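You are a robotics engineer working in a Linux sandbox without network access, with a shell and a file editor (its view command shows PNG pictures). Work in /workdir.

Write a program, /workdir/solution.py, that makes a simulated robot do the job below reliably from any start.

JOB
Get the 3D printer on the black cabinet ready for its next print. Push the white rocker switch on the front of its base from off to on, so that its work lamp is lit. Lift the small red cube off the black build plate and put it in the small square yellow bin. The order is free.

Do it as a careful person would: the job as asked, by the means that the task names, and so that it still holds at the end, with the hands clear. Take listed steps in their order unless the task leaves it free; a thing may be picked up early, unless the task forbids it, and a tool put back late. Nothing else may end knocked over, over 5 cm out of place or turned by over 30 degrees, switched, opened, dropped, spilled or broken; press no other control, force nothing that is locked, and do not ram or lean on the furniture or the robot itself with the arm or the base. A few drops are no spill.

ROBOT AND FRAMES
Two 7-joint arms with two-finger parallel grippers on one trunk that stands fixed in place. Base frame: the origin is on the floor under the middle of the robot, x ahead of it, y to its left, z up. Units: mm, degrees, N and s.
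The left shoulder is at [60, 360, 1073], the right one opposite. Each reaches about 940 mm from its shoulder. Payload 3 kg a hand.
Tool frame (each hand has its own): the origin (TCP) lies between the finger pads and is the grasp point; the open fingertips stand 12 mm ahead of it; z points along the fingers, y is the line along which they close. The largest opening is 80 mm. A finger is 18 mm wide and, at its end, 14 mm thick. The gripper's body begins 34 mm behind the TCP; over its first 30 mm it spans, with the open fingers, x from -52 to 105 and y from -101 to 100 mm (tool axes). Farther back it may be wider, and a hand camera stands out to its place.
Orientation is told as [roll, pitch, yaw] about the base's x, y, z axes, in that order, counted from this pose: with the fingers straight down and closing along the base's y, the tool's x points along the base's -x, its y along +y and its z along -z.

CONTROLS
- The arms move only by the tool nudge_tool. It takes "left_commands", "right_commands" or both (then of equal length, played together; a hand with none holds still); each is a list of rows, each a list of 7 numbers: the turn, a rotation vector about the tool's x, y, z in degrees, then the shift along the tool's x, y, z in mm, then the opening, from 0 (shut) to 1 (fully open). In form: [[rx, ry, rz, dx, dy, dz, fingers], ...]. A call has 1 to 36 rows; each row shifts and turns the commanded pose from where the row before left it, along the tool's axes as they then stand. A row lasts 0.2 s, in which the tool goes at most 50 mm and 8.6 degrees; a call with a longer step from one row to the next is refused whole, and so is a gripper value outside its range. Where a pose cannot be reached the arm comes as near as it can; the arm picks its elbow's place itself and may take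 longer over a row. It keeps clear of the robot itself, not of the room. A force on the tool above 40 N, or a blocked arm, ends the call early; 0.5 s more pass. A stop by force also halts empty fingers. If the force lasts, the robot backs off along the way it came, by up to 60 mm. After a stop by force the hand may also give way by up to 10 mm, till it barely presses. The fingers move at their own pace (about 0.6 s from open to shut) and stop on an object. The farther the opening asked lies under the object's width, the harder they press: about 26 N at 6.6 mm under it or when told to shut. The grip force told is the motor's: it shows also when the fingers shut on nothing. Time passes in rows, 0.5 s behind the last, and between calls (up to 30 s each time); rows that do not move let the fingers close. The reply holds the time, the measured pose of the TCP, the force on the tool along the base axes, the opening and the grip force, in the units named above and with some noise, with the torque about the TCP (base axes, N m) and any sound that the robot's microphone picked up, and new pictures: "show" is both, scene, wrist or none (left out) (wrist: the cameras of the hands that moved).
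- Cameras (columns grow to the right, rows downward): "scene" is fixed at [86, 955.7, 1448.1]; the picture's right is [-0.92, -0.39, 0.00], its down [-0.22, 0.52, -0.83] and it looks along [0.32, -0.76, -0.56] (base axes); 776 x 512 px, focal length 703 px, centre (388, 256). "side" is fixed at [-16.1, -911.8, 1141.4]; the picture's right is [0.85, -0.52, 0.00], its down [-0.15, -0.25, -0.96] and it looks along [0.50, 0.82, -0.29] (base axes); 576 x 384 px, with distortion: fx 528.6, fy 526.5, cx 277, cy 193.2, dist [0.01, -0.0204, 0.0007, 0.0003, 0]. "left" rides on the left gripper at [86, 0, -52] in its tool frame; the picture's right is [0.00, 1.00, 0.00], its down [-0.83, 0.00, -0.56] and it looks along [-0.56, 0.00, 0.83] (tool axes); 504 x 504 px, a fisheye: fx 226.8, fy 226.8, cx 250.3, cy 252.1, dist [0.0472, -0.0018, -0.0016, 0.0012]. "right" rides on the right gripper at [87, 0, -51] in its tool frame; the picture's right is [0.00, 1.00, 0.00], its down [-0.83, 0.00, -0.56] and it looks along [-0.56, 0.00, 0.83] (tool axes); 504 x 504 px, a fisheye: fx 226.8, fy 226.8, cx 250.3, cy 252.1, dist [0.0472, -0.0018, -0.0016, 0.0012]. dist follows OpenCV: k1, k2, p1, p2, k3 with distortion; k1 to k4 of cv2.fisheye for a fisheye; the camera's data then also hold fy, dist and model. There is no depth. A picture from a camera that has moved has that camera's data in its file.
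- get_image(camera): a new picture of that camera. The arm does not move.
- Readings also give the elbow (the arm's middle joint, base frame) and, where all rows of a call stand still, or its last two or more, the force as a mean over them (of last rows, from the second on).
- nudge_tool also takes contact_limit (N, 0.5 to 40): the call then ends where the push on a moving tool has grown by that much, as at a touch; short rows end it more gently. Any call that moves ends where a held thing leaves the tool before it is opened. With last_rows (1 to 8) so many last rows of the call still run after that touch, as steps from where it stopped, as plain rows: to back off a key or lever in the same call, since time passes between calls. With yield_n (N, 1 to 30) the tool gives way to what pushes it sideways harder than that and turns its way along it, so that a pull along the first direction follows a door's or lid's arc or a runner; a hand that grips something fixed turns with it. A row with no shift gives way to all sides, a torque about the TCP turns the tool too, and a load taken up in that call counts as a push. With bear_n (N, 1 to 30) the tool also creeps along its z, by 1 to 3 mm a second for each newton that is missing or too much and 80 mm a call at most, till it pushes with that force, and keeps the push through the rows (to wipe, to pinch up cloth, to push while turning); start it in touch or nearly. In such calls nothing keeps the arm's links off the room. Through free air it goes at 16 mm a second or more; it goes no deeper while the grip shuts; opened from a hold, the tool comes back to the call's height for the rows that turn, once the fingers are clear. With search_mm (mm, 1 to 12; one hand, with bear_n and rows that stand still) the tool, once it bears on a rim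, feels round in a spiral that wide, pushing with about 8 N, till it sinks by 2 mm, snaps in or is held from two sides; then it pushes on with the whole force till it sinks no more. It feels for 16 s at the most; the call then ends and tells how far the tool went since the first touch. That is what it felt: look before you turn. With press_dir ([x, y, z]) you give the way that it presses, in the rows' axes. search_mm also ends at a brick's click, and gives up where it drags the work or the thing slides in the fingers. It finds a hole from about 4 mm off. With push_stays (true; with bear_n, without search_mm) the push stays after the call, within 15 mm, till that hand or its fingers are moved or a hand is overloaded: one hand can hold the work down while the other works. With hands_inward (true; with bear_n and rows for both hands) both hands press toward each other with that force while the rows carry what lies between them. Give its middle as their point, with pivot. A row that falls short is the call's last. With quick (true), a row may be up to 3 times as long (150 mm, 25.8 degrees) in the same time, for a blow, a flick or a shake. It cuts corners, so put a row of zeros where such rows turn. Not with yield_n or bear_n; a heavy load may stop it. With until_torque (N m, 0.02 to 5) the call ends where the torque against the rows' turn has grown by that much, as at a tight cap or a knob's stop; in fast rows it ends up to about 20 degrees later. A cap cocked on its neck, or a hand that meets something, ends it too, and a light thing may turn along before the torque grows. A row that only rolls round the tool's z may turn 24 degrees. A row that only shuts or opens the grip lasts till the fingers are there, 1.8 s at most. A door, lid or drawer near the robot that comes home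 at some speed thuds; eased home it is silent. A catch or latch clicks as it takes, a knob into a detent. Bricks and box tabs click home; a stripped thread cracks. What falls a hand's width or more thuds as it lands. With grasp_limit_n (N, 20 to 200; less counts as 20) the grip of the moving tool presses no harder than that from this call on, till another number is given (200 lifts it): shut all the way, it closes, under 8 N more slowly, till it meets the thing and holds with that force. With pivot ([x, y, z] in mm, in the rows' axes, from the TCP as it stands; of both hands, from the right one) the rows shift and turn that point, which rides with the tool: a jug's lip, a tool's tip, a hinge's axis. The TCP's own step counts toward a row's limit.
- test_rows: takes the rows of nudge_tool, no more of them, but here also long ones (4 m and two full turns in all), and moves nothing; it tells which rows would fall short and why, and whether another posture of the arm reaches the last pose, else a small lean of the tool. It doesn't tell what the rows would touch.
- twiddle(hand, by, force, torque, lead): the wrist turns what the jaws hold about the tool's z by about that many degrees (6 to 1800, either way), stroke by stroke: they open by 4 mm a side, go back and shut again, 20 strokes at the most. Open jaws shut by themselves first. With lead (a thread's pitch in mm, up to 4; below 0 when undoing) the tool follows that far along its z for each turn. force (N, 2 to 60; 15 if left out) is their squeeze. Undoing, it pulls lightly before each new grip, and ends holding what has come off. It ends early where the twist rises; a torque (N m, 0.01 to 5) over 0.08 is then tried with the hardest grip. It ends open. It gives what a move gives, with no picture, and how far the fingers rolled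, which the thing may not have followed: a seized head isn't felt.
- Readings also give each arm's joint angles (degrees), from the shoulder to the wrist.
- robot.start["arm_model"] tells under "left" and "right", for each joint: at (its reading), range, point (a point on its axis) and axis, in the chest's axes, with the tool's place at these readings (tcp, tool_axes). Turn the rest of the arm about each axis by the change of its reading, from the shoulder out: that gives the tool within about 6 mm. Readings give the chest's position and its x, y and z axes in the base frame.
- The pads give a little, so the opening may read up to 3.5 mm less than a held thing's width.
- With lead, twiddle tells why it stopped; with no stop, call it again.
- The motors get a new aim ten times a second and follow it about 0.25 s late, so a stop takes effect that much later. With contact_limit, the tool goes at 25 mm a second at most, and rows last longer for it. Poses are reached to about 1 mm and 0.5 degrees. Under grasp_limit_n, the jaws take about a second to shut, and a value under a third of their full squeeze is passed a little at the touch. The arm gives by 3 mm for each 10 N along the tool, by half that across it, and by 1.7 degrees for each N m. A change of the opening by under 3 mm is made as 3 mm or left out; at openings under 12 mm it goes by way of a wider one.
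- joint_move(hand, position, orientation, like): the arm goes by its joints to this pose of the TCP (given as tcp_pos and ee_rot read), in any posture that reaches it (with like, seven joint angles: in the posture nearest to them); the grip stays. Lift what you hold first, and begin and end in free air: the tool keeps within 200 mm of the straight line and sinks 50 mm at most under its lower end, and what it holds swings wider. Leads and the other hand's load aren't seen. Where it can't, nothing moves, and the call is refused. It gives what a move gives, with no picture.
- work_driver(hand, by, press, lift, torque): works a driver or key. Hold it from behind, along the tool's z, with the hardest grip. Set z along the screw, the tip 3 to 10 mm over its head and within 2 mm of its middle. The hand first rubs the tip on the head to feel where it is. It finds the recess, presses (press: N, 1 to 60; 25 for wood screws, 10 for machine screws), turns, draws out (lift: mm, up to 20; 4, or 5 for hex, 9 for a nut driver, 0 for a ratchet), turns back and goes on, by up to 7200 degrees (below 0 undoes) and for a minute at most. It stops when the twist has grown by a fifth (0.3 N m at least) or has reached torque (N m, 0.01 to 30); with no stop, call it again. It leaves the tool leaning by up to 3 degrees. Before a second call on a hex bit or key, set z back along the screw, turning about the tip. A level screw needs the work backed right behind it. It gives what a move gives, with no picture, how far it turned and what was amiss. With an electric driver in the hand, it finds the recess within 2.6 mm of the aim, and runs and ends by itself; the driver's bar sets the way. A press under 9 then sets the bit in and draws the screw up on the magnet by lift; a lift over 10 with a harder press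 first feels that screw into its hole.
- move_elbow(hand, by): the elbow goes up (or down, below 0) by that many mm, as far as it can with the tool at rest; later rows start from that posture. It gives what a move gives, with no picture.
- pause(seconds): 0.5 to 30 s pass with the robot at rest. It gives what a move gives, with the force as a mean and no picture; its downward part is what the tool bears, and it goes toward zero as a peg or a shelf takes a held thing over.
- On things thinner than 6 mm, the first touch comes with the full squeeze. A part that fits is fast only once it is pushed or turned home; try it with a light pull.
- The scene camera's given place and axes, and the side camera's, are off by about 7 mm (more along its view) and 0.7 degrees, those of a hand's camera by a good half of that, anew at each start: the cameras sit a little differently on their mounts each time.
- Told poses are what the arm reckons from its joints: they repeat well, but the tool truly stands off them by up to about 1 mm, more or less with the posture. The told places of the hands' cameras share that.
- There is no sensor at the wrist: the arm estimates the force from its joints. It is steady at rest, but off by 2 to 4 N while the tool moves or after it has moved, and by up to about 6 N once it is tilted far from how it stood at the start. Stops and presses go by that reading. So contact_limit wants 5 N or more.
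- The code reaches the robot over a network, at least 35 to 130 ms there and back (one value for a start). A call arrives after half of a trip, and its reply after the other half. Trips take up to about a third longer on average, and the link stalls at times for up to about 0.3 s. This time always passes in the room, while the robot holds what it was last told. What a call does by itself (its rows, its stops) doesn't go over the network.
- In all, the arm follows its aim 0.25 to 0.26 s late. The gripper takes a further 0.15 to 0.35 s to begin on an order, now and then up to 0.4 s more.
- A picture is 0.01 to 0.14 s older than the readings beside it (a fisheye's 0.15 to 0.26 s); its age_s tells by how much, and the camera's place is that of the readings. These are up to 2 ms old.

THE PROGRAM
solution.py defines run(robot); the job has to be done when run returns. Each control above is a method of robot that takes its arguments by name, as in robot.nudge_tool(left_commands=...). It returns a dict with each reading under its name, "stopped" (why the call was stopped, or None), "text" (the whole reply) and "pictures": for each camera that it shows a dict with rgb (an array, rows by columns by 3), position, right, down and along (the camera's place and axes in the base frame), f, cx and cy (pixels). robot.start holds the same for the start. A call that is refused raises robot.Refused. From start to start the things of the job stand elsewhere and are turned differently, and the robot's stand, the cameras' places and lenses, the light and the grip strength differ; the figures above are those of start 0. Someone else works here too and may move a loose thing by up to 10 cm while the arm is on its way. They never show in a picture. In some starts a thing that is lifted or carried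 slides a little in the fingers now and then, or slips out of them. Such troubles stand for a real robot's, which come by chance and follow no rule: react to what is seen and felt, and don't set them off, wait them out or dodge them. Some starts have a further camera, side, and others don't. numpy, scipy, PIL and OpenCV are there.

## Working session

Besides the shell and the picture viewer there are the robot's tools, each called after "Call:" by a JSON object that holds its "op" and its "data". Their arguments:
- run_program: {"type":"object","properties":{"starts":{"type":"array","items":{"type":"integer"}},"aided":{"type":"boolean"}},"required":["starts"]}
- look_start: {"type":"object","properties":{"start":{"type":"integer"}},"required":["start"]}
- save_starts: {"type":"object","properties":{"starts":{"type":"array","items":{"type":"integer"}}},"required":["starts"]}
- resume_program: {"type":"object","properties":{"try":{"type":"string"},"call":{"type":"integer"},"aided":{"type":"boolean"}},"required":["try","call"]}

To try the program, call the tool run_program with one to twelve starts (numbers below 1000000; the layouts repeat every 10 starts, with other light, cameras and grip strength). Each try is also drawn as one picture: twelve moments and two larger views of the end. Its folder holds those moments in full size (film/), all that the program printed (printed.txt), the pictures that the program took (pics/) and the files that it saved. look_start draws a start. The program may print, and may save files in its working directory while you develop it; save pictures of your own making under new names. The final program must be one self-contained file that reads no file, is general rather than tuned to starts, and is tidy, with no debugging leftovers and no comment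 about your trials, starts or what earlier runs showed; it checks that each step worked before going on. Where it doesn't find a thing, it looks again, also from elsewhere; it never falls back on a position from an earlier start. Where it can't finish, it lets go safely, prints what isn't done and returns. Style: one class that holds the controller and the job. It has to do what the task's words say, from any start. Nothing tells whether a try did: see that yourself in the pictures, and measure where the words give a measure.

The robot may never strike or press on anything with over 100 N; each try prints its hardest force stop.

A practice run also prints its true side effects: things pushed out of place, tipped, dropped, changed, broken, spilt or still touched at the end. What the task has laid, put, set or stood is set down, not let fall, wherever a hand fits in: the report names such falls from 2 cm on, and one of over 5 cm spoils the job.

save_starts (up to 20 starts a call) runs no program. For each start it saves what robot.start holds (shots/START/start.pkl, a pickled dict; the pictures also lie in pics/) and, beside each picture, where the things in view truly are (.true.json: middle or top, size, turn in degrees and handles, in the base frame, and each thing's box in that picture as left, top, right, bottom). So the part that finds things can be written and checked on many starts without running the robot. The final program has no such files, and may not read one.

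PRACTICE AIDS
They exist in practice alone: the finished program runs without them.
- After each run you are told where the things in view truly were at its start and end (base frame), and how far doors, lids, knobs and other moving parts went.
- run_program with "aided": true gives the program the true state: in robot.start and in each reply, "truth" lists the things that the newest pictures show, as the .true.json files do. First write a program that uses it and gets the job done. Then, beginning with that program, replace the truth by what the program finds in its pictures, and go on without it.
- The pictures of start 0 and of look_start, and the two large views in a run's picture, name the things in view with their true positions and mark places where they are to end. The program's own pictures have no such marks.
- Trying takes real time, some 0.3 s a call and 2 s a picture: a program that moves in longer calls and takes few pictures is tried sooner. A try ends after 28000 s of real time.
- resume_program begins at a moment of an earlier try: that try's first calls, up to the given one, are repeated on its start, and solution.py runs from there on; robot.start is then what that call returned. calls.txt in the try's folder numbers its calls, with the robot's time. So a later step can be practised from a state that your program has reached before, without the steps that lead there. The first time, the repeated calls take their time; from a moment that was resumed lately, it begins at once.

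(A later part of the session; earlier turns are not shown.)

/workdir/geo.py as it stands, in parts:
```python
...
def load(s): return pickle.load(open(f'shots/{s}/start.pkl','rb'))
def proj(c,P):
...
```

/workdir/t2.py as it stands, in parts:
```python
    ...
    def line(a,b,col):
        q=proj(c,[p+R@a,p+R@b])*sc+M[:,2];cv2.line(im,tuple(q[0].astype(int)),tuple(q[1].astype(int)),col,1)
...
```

View /workdir/v/a.png

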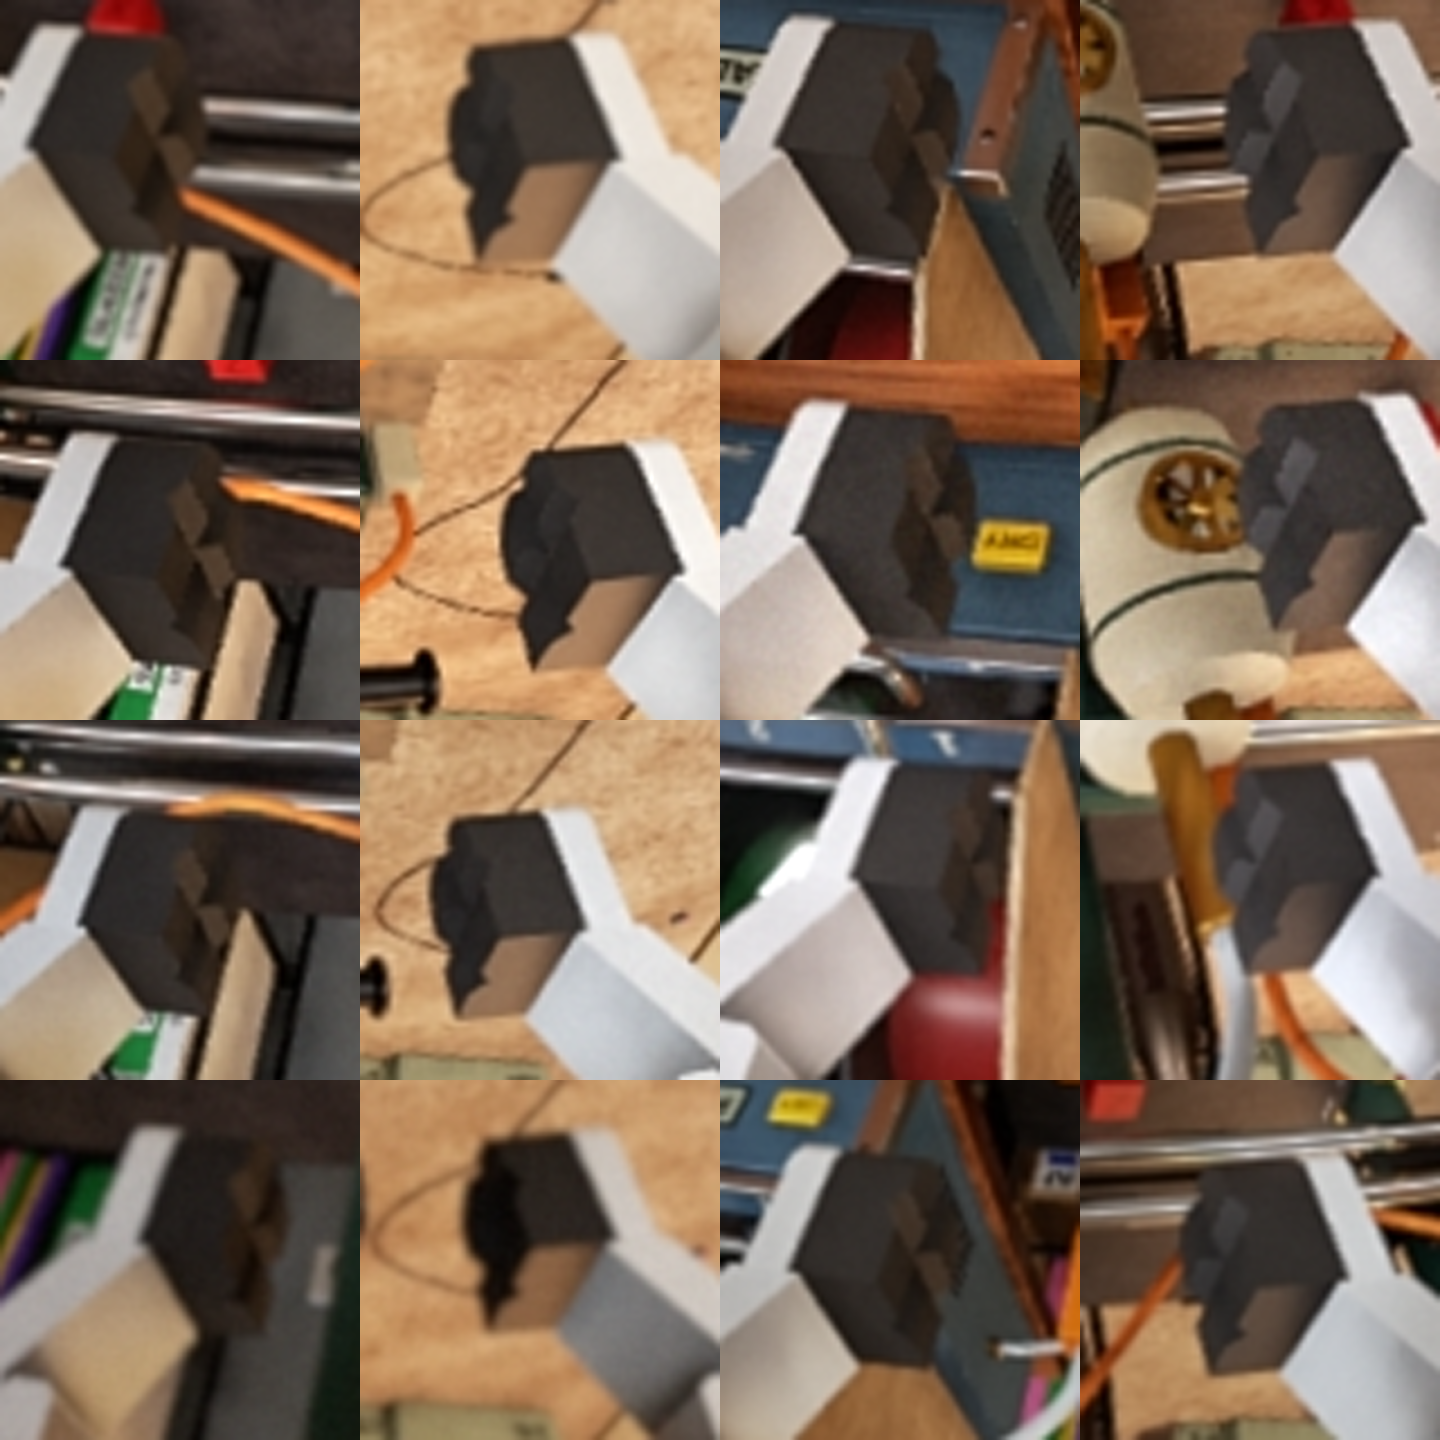

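```bash
cd /workdir; cat t6.py; python - <<'E'
from geo import *
rows=[]
for s,cy in ((2,30),(3,None),(6,None)):
    L=open(f'runs/006_start{s}/log.txt').read().split('\n')
    cy=eval(L[2])[1][1]
    row=[]
    for k in ('a0','a1','a2','a3'):
        c=pickle.load(open(f'runs/006_start{s}/p_{k}.pkl','rb'))
        u,v=proj(c,[576,cy-130,650])[0].astype(int)
        im=c['rgb'][:,:,::-1]
        row.append(cv2.resize(im[v-45:v+45,u-45:u+45],None,fx=4.2,fy=4.2,interpolation=cv2.INTER_CUBIC))
    rows.append(np.hstack(row))
cv2.imwrite('v/a.png',np.vstack(rows))
E
```

```text
import numpy as np, cv2
def T(P,a,t):
    a=np.radians(a);P=np.array(P,float);return np.stack([-P[:,0]*np.cos(a)+P[:,1]*np.sin(a),-P[:,0]*np.sin(a)-P[:,1]*np.cos(a)],1)+t
def box(c,w,h,ang):
    an=np.radians(ang);Rm=np.array([[np.cos(an),-np.sin(an)],[np.sin(an),np.cos(an)]]);return np.array([[-w,-h],[w,-h],[w,h],[-w,h]])/2@Rm.T+c
H=dict(body=[(19,-34),(-19,-34),(-31.5,-80),(-31.5,-100),(31.5,-100),(31.5,-80)],far=[(-52,-45),(-29,-45),(-29,-87),(-52,-87)],cam=box((86,-52),27,27,34),
 wrist=[(44,-100),(-44,-100),(-44,-290),(44,-290)],fing=[(9,12),(-9,12),(-10.5,-34),(10.5,-34)])
O=dict(rods=[(753.5,785.5),(765.5,785.5),(765.5,832.5),(753.5,832.5)],plate=[(686,733),(686,734.4),(1000,734.4),(1000,716),(702,716)],rail=[(520,680),(520,697),(1000,697),(1000,680)],cable=[(724,850),(734,850),(734,880),(724,880)])
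def dens(P):
    P=np.array(P,float);return np.vstack([np.linspace(P[i],P[(i+1)%len(P)],200) for i in range(len(P))])
def dist(A,B):
    B32=np.array(B,np.float32);A32=np.array(A,np.float32)
    return min(min(-cv2.pointPolygonTest(B32,tuple(map(float,p)),True) for p in dens(A)[::4]),min(-cv2.pointPolygonTest(A32,tuple(map(float,p)),True) for p in B))
cube=np.array([(750.5,734.4),(775.5,734.4),(775.5,759.4),(750.5,759.4)],np.float32)
for t in [(748,754),(750,752),(752,754),(748,758),(754,756)]:
  for a in (42,46,50,54,58):
    out={f'{h}-{o}':round(dist(T(P,a,t),Q)) for h,P in H.items() for o,Q in O.items()}
    ar=cv2.intersectConvexConvex(T([(9,12),(-9,12),(-9,-6),(9,-6)],a,t).astype(np.float32),cube)[0]
    print(t,a,round(ar),{k:v for k,v in out.items() if v<22})
```

View /workdir/v/a.png

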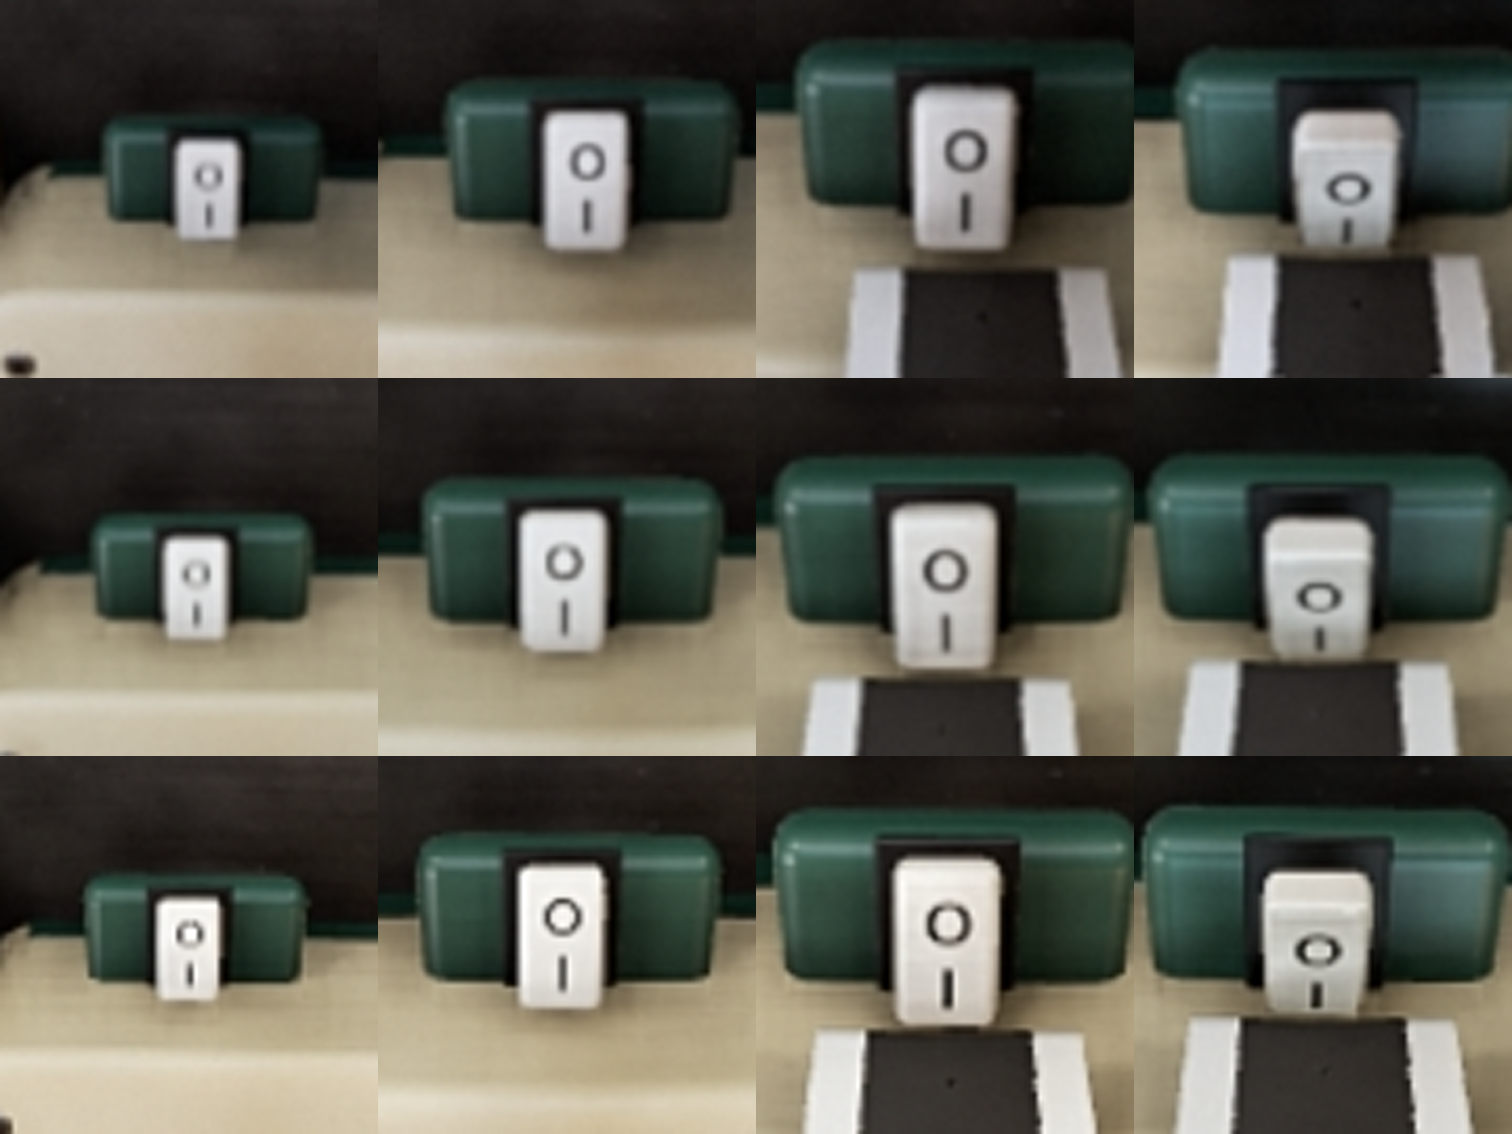

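```bash
cd /workdir; cat > cal.py <<'E'
from geo import *
from scipy.spatial.transform import Rotation as Rot
from scipy.optimize import minimize
from scipy.ndimage import map_coordinates
DOWN=np.diag([-1.,1,-1])
def samp(im,uv):
    uv=np.asarray(uv,np.float32).reshape(-1,2)
    return np.stack([map_coordinates(im[:,:,k],[uv[:,1],uv[:,0]],order=1,mode='nearest') for k in range(im.shape[2])],1)
def tool_of(c):
    # tool axes from the told camera axes
    cam=np.array([c['right'],c['down'],c['along']])
    return cam
def calib(c,p,R,gap,Y=8.5,Z=-4.5,X=9):
    im=cv2.GaussianBlur(np.log(c['rgb'].astype(np.float32)+25),(0,0),0.8)
    light=[];dark=[]
    for s in (-1,1):
        y=s*(gap/2+Y)
        for z in np.linspace(Z+1.5,9,14): light.append([X,y+s*.7,z]);dark.append([X,y-s*.7,z])
    nA=len(light)
    for s in (-1,1):
        y=s*(gap/2+Y)
        for x in np.linspace(-6,8,14): light.append([x,y+s*.5,Z-.5]);dark.append([x,y-s*.5,Z+.5])
    L=np.array(light)@R.T+p;D=np.array(dark)@R.T+p
    def score(d):
        d=np.atleast_2d(d)@R.T
        a=samp(im,proj(c,(L[None]-d[:,None]).reshape(-1,3)));b=samp(im,proj(c,(D[None]-d[:,None]).reshape(-1,3)))
        df=(a-b).reshape(len(d),4,14,3).mean(2)
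        sA=df[:,:2].mean(2); sB=np.linalg.norm(df[:,2:],axis=2)/3**.5
        return (np.sqrt(np.clip(sA,0,None)).sum(1)+np.sqrt(sB).sum(1))
    g=np.arange(-9,9.1,1);G=np.stack(np.meshgrid(g,g,g),-1).reshape(-1,3)
    s=score(G);d=G[s.argmax()]
    r=minimize(lambda d:-score(d)[0],d,method='Nelder-Mead',options=dict(initial_simplex=d+np.vstack([np.zeros(3),np.eye(3)*.6]),xatol=.02,fatol=1e-4))
    return r.x,-r.fun
if __name__=='__main__':
    out=[];ims=[]
    for s in range(20):
        d=load(s)
        for h in ('left','right'):
            c=d['pictures'][h];p=np.array(d[h+'_tcp_pos']);R=Rot.from_euler('xyz',d[h+'_ee_rot'],degrees=True).as_matrix()@DOWN
            o,sc=calib(c,p,R,d[h+'_finger_gap']);out.append(o)
            print(s,h,o.round(1),round(sc,2),(R.T@(c['position']-p)).round(1))
            im=cv2.resize(c['rgb'][305:385,105:395,::-1],None,fx=2.5,fy=2.5,interpolation=cv2.INTER_CUBIC)
            for sg in (-1,1):
                P=np.array([[9,sg*48.5,12],[9,sg*48.5,-4.5],[-9,sg*48.5,-4.5]])-o
                uv=(proj(c,P@R.T+p)-[105,305]+.5)*2.5-.5
                cv2.polylines(im,[(uv*16).astype(np.int32)],False,(0,255,0),1,cv2.LINE_AA,4)
            ims.append(im)
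    out=np.array(out);print(out.mean(0),out.std(0),out[0::2].mean(0),out[1::2].mean(0))
    cv2.imwrite('v/a.png',np.vstack([np.hstack(ims[i:i+2]) for i in range(0,14,2)]))
E
python cal.py
```

```text
0 left [-4.6  4.2  0.9] 3.69 [ 87.    0.  -52.1]
0 right [-7.9  0.4  1.5] 4.04 [ 86.8  -1.3 -51.2]
1 left [-2.1 -1.4  6. ] 3.91 [ 85.8   0.5 -52.3]
1 right [-7.3 -2.8  3.2] 4.08 [ 87.9   0.2 -51.8]
2 left [ 6.6  2.9 -0.3] 3.76 [ 86.5   0.3 -52. ]
2 right [ 0.6 -3.1 -3.2] 3.89 [ 87.4  -0.5 -51.7]
3 left [ 7.6 -1.7 -6.7] 3.26 [ 85.6   0.3 -51.5]
3 right [0.8 1.1 1.2] 3.93 [ 87.    0.6 -51.8]
4 left [-5.7 -0.3  1.5] 3.72 [ 86.3  -0.7 -52.3]
4 right [ 3.7 -3.  -3.1] 3.92 [ 85.7   1.2 -51.9]
5 left [-2.  -1.6 -4.9] 3.74 [ 86.3   0.2 -52. ]
5 right [-1.   1.1  3.6] 4.08 [ 87.    0.8 -52. ]
6 left [-1.1  5.5 -4. ] 3.44 [ 86.8   0.1 -52.3]
6 right [-3.5  0.6  1.2] 4.14 [ 85.9  -1.2 -51.9]
7 left [-1.6  0.4  2.5] 3.69 [ 86.6   0.7 -52.4]
7 right [-1.3 -2.2  2. ] 4.04 [ 87.   -0.9 -51.8]
8 left [-3.1  5.   0.7] 3.83 [ 86.9  -0.5 -52.2]
8 right [ 0.6  1.3 -4.5] 3.79 [ 85.5   0.1 -52. ]
9 left [-0.4 -2.5  0.3] 3.56 [ 86.5  -0.2 -51.9]
9 right [ 2.3  1.9 -1.3] 3.84 [ 85.8  -0.3 -51.9]
10 left [-5.1  0.5  3.2] 3.53 [ 86.7  -0.4 -52.4]
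10 right [-0.9  4.5 -0.8] 3.94 [ 85.   -0.9 -51.9]
11 left [-5.2  2.3  2.6] 3.81 [ 86.4  -0.8 -52.1]
11 right [-5.9 -3.9 -0.7] 4.18 [ 85.7  -0.1 -51.2]
12 left [1.8 0.9 1.2] 3.53 [ 86.6  -0.4 -52.1]
12 right [ 2.3 -1.6 -4.9] 3.47 [ 85.2   1.  -52. ]
13 left [-5.2  5.6  2.3] 3.61 [ 87.2  -0.1 -52. ]
13 right [-6.4  1.2  5.7] 3.86 [ 85.5  -0.8 -51.9]
14 left [-1.6 -4.6  2.8] 3.39 [ 86.3   0.6 -52.2]
14 right [1.1 4.2 1.2] 3.86 [ 87.3  -0.7 -52. ]
15 left [-4.   2.2  2.9] 3.91 [ 86.2  -0.5 -51.8]
15 right [-1.4  0.5 -0.3] 3.68 [ 86.4   1.1 -51.9]
16 left [ 0.5 -2.6 -4. ] 3.72 [ 86.4   0.3 -52.2]
16 right [-2.9 -0.7  1.7] 3.9 [ 87.3  -0.3 -51.9]
17 left [-3.6 -2.4  5. ] 3.52 [ 86.5   0.3 -52.4]
17 right [ 0.5 -1.2 -0.5] 3.9 [ 86.7  -0.8 -51.9]
18 left [ 4.9 -1.3  3. ] 3.41 [ 86.8  -0.5 -52.4]
18 right [11.  -4.4 -8.2] 3.6 [ 83.1   0.3 -49.2]
19 left [-2.5  1.1  5.3] 3.64 [ 86.1   0.1 -52.3]
19 right [-1.9 -2.6 -4.1] 3.79 [ 86.5   1.3 -52. ]
[-1.09846607  0.08927805  0.25017831] [4.0090945  2.73602036 3.41661569] [-1.31902625  0.61360297  1.01770605] [-0.87790589 -0.43504687 -0.51734943]
```

View /workdir/v/a.png

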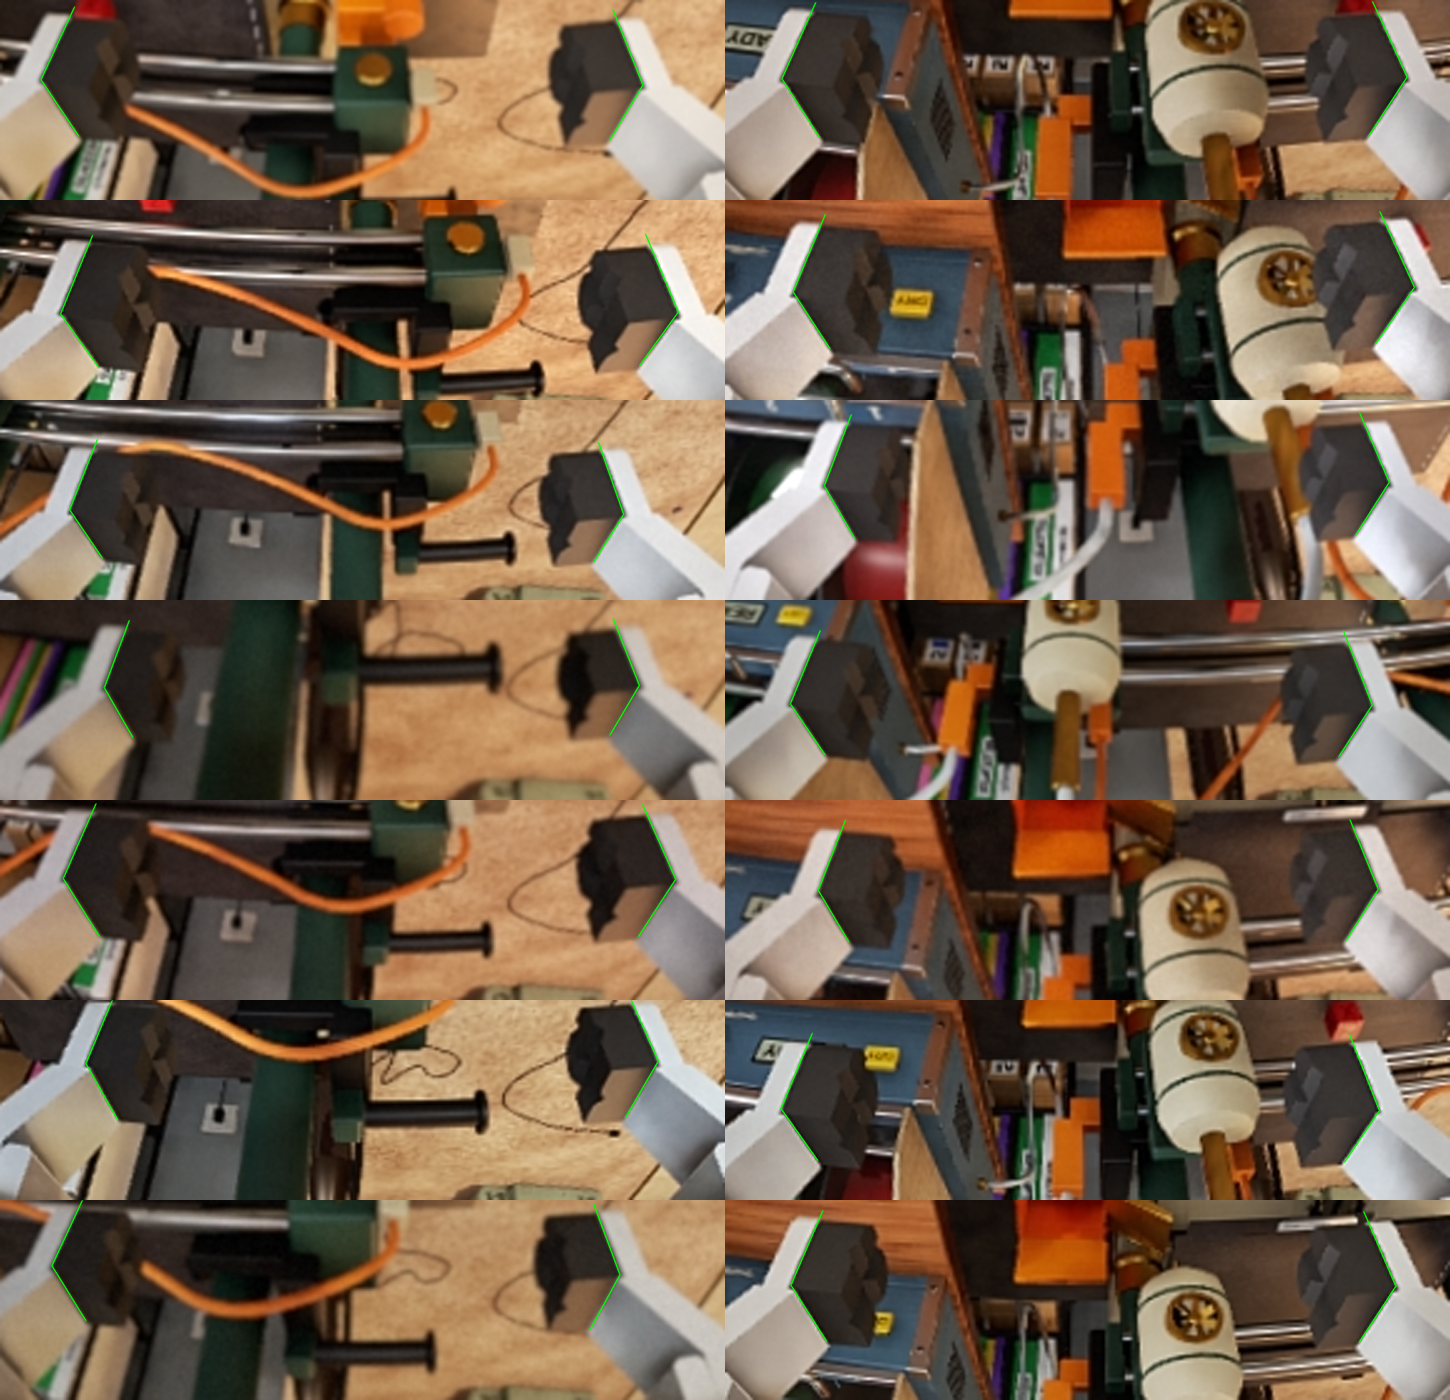

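```bash
cd /workdir; sed -i 's/g=np.arange(-9,9.1,1)/g=np.arange(-14,14.1,1)/' cal.py; cat > data.py <<'E'
from cal import *
import os,json,functools
@functools.lru_cache(None)
def offs(s,h):
    f=f'v/off_{s}_{h}.npy'
    if os.path.exists(f): return np.load(f)
    d=load(s);c=d['pictures'][h];p=np.array(d[h+'_tcp_pos']);R=Rot.from_euler('xyz',d[h+'_ee_rot'],degrees=True).as_matrix()@DOWN
    o,_=calib(c,p,R,d[h+'_finger_gap']);o=np.array([c['right'],c['down'],c['along']])@(R@o);np.save(f,o);return o
def view(run,s,k,h=None):
    c=dict(pickle.load(open(f'runs/{run}_start{s}/p_{k}.pkl','rb')))
    h=h or ('right' if k[0] in 'ar' or k=='sr' else 'left')
    c['position']=np.array(c['position'])+offs(s,h)@np.array([c['right'],c['down'],c['along']]);return c
def CY(s):
    return eval(open(f'runs/006_start{s}/log.txt').read().split('\n')[2])[1][1]
def ortho(c,o,xr,yr,z,res):
    X,Y=np.meshgrid(np.arange(*xr,res),np.arange(*yr,res),indexing='ij')
    uv=proj(c,np.stack([X.ravel(),Y.ravel(),np.full(X.size,z)],1)+o).astype(np.float32).reshape(*X.shape,2)
    return cv2.remap(c['rgb'][:,:,::-1].copy(),uv[...,0],uv[...,1],cv2.INTER_CUBIC)
def grid(im,xr,yr,res,step):
    im=im.copy()
    for x in range(int(np.ceil(xr[0]/step)*step),int(xr[1]),step):
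        r=int(round((x-xr[0])/res));cv2.line(im,(0,r),(12,r),(0,255,0),1);cv2.putText(im,str(x),(14,r+4),0,.4,(0,255,0),1)
        for y in range(int(np.ceil(yr[0]/step)*step),int(yr[1]),step): cv2.circle(im,(int(round((y-yr[0])/res)),r),1,(255,0,255),-1)
    for y in range(int(np.ceil(yr[0]/step)*step),int(yr[1]),step):
        r=int(round((y-yr[0])/res));cv2.line(im,(r,0),(r,12),(0,255,0),1);cv2.putText(im,str(y),(r-10,24),0,.4,(0,255,0),1)
    return im
E
python - <<'E'
from data import *
s=6;o=np.array([576,CY(s),600.]);print(o)
xr=(-140,260);yr=(-330,400);res=.5
a=grid(ortho(view('006',s,'l0'),o,xr,yr,80,res),xr,yr,res,20)
b=grid(ortho(view('006',s,'sr'),o,xr,yr,80,res),xr,yr,res,20)
cv2.imwrite('v/a.png',np.vstack([a,b]))
E
```

```text
[576. -70. 600.]
```

View /workdir/v/a.png

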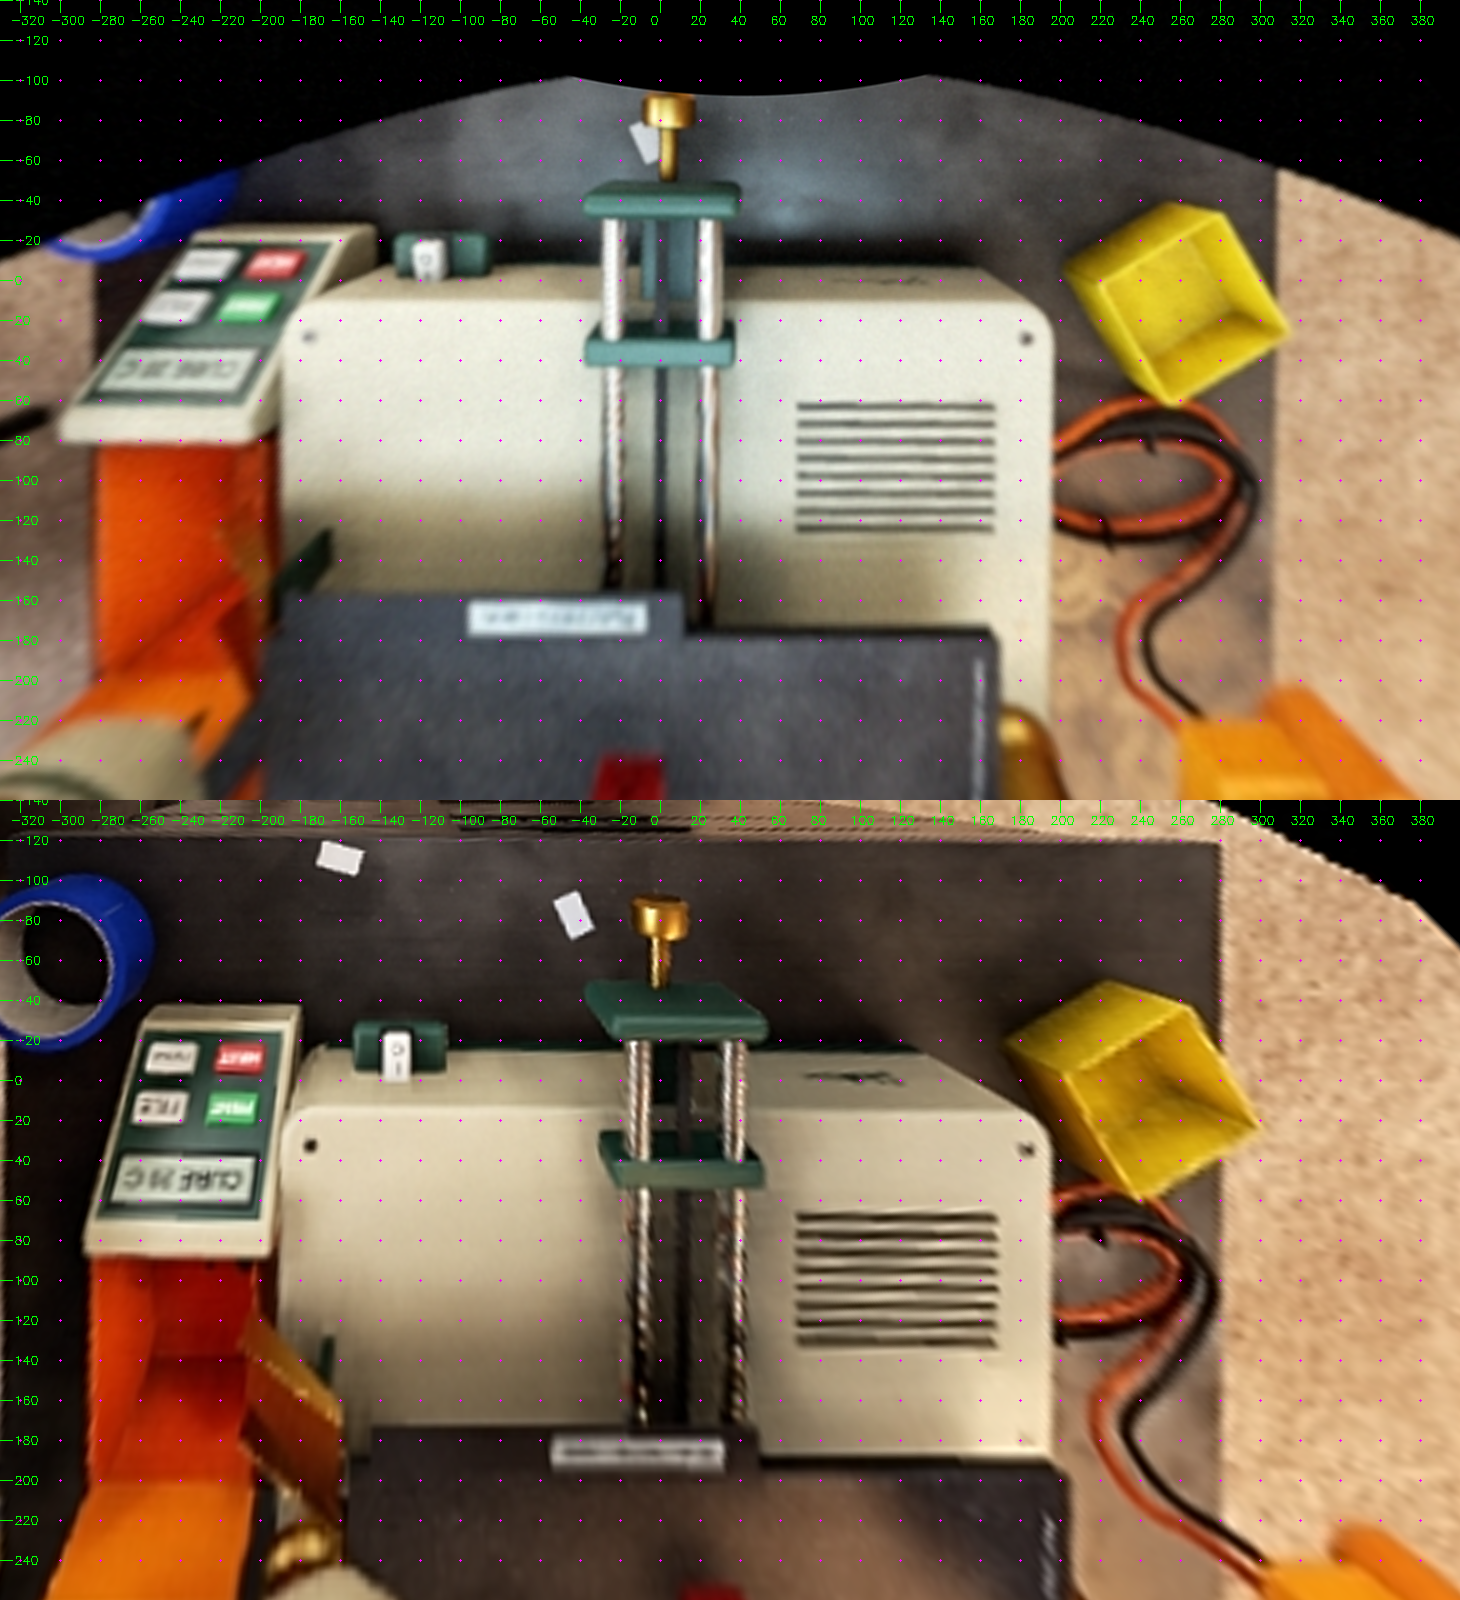

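```bash
cd /workdir; cat > ov.py <<'E'
from data import *
B=dict(
 base=(12,450,-190,197,0,80),
 power=(62,86,197,210,32,60),
 panel=(-20,80,-280,-195,0,100),
 ledge=(-14,12,-152,-102,28,45),
 rails=(-45,450,-24,32,80,97),
 front=(-52,-40,-34,42,45,110),
 knob=(-92,-52,-10,18,58,86),
 mid=(27,40,-33,40,80,98),
 bed=(126,426,-149,149,122,134.4),
 tab=(110,126,-140,15,132,134.4),
 carr=(190,370,-60,68,105,122),
 rods=(177.5,189.5,-200,230,185.5,232.5),
 head=(99,200,-190,-120,150,330),
 end=(160,215,200,260,175,250),
 cam=(110,170,190,275,130,190),
)
def draw(c,o,B,sc=1.5):
    im=cv2.resize(c['rgb'][:,:,::-1],None,fx=sc,fy=sc,interpolation=cv2.INTER_CUBIC)
    for k,b in B.items():
        b=np.array(b,float).reshape(3,2)
        for ax in range(3):
            for i in (0,1):
                for j in (0,1):
                    P=np.zeros((30,3));P[:,ax]=np.linspace(*b[ax],30);P[:,(ax+1)%3]=b[(ax+1)%3,i];P[:,(ax+2)%3]=b[(ax+2)%3,j]
                    uv=(proj(c,P+o)+.5)*sc-.5
                    cv2.polylines(im,[(uv*16).astype(np.int32)],False,(255,0,255) if k in('cam','carr','tab','mid','rods') else (0,255,0),1,cv2.LINE_AA,4)
    return im
if __name__=='__main__':
    o=np.array([576,30,600.])
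    V=[view('009',2,k) for k in ('m2','m4','m5')]+[view('006',2,'l0')]
    ims=[draw(c,o,B) for c in V]
    cv2.imwrite('v/a.png',np.vstack([np.hstack(ims[:2]),np.hstack(ims[2:])]))
E
python ov.py
```

```text
(no output)
```

View /workdir/v/a.png

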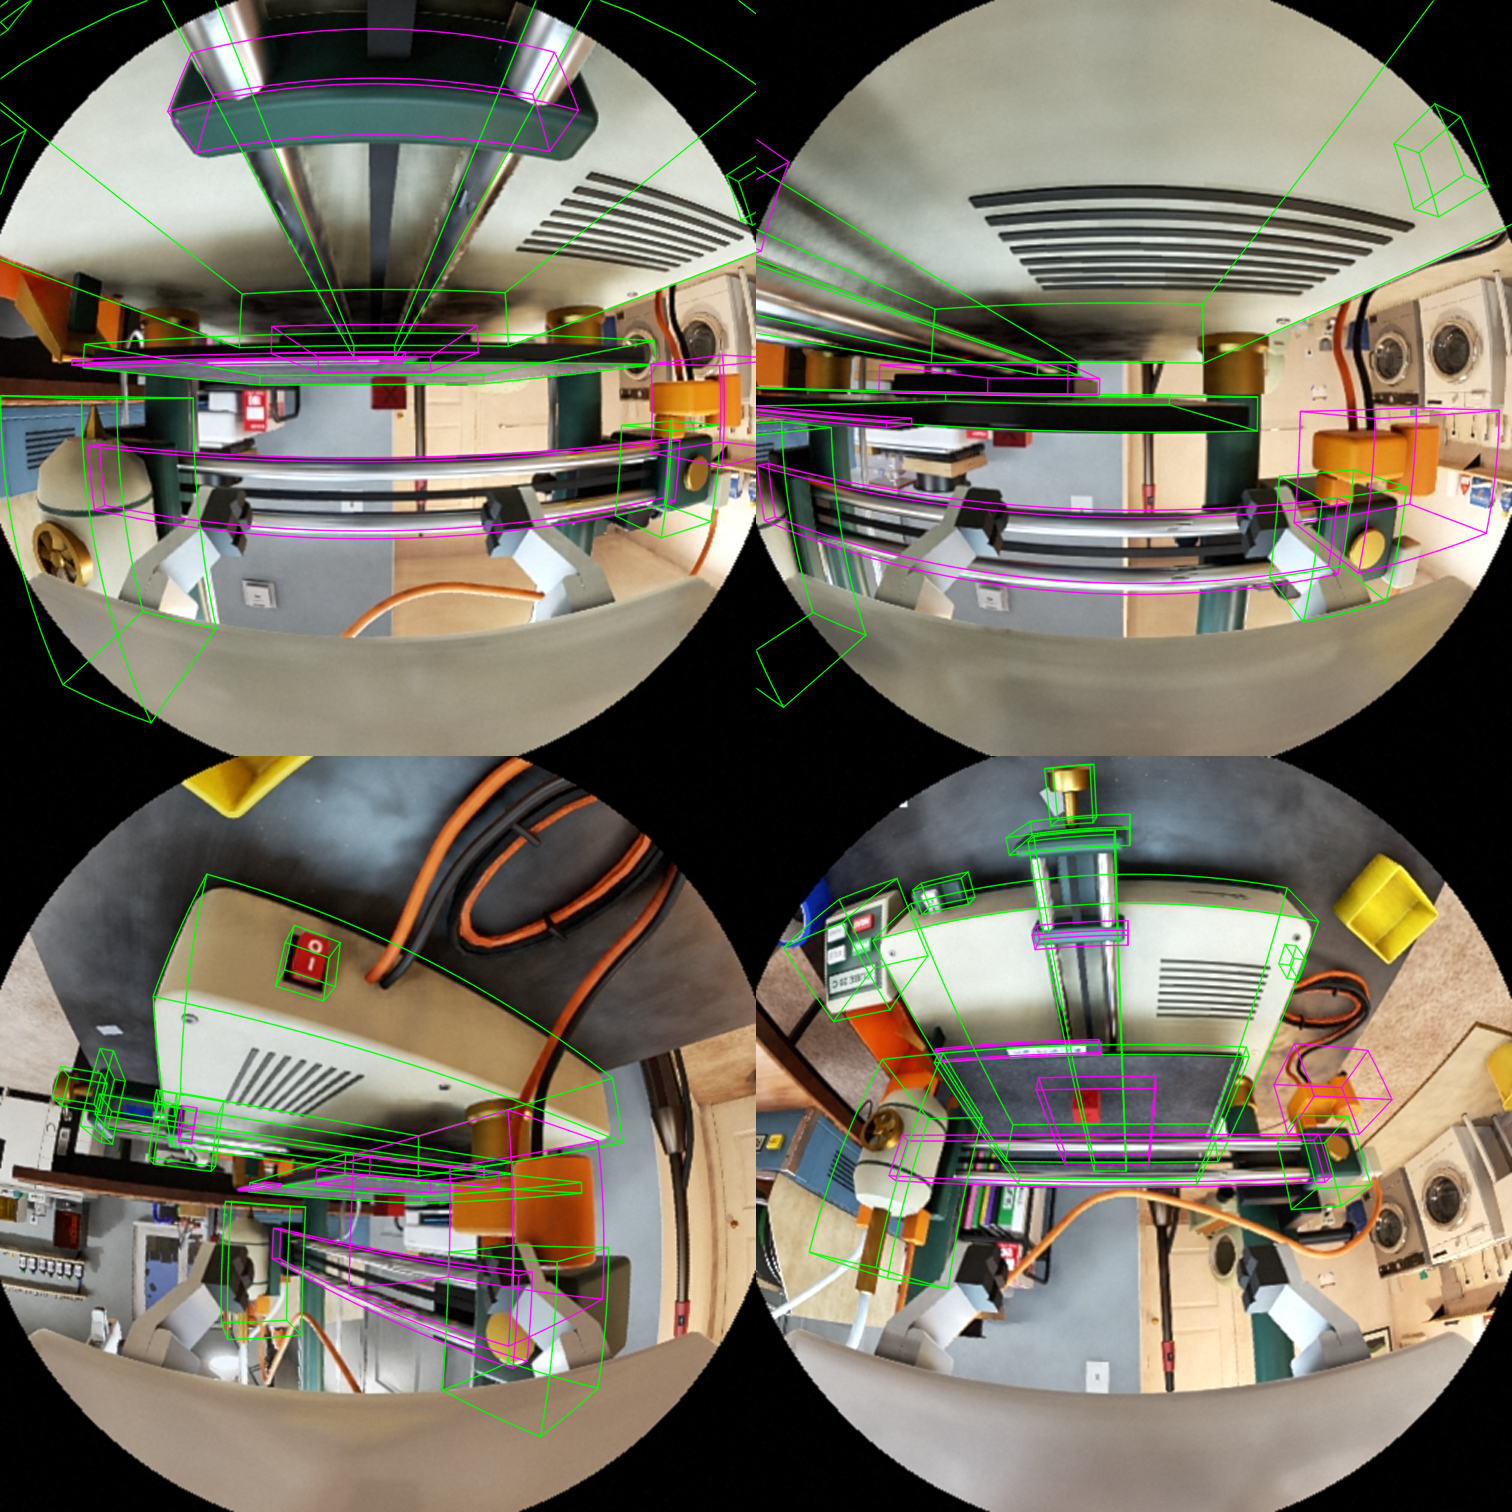

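```bash
cd /workdir; cat > rk.py <<'E'
from data import *
rows=[]
for k,sl in (('a0',-12),('a1',-12),('a2',-12),('a3',12)):
    row=[]
    for s in range(2,10):
        c=view('006',s,k);o=np.array([576,CY(s)-130,648.])
        R=Rot.from_euler('y',sl,degrees=True).as_matrix()
        res=.18
        X,Y=np.meshgrid(np.arange(-22,18,res),np.arange(-17,17,res),indexing='ij')
        P=np.stack([X.ravel(),Y.ravel(),np.full(X.size,7.)],1)@R.T+o
        uv=proj(c,P).astype(np.float32).reshape(*X.shape,2)
        im=cv2.remap(c['rgb'][:,:,::-1].copy(),uv[...,0],uv[...,1],cv2.INTER_CUBIC)
        for x in (-20,-15,-10,-5,0,5,10,15):
            for y in (-15,-10,-5,0,5,10,15): cv2.circle(im,(int(round((y+17)/res)),int(round((x+22)/res))),2 if x==y==0 else 1,(255,0,255),-1)
        row.append(im)
    rows.append(np.hstack(row))
cv2.imwrite('v/a.png',np.vstack(rows))
E
python rk.py; python -c "
import json
d=json.load(open('shots/2/pics/000_right.true.json'))
th=d['things'] if isinstance(d,dict) else d
print([t for t in th if 'light' in t['name']])"
```

```text
[{'name': 'three-d printer light switch', 'centre': [575.0, -100.0, 651.0], 'handles': [[575.0, -100.0, 655.0]], 'moves': 'turns', 'axis': [0.0, 1.0, 0.0], 'pivot': [576.0, -100.0, 648.0], 'now': -12.0, 'shut_open': [-12.0, 12.0], 'box': [311, 165, 320, 177]}]
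```

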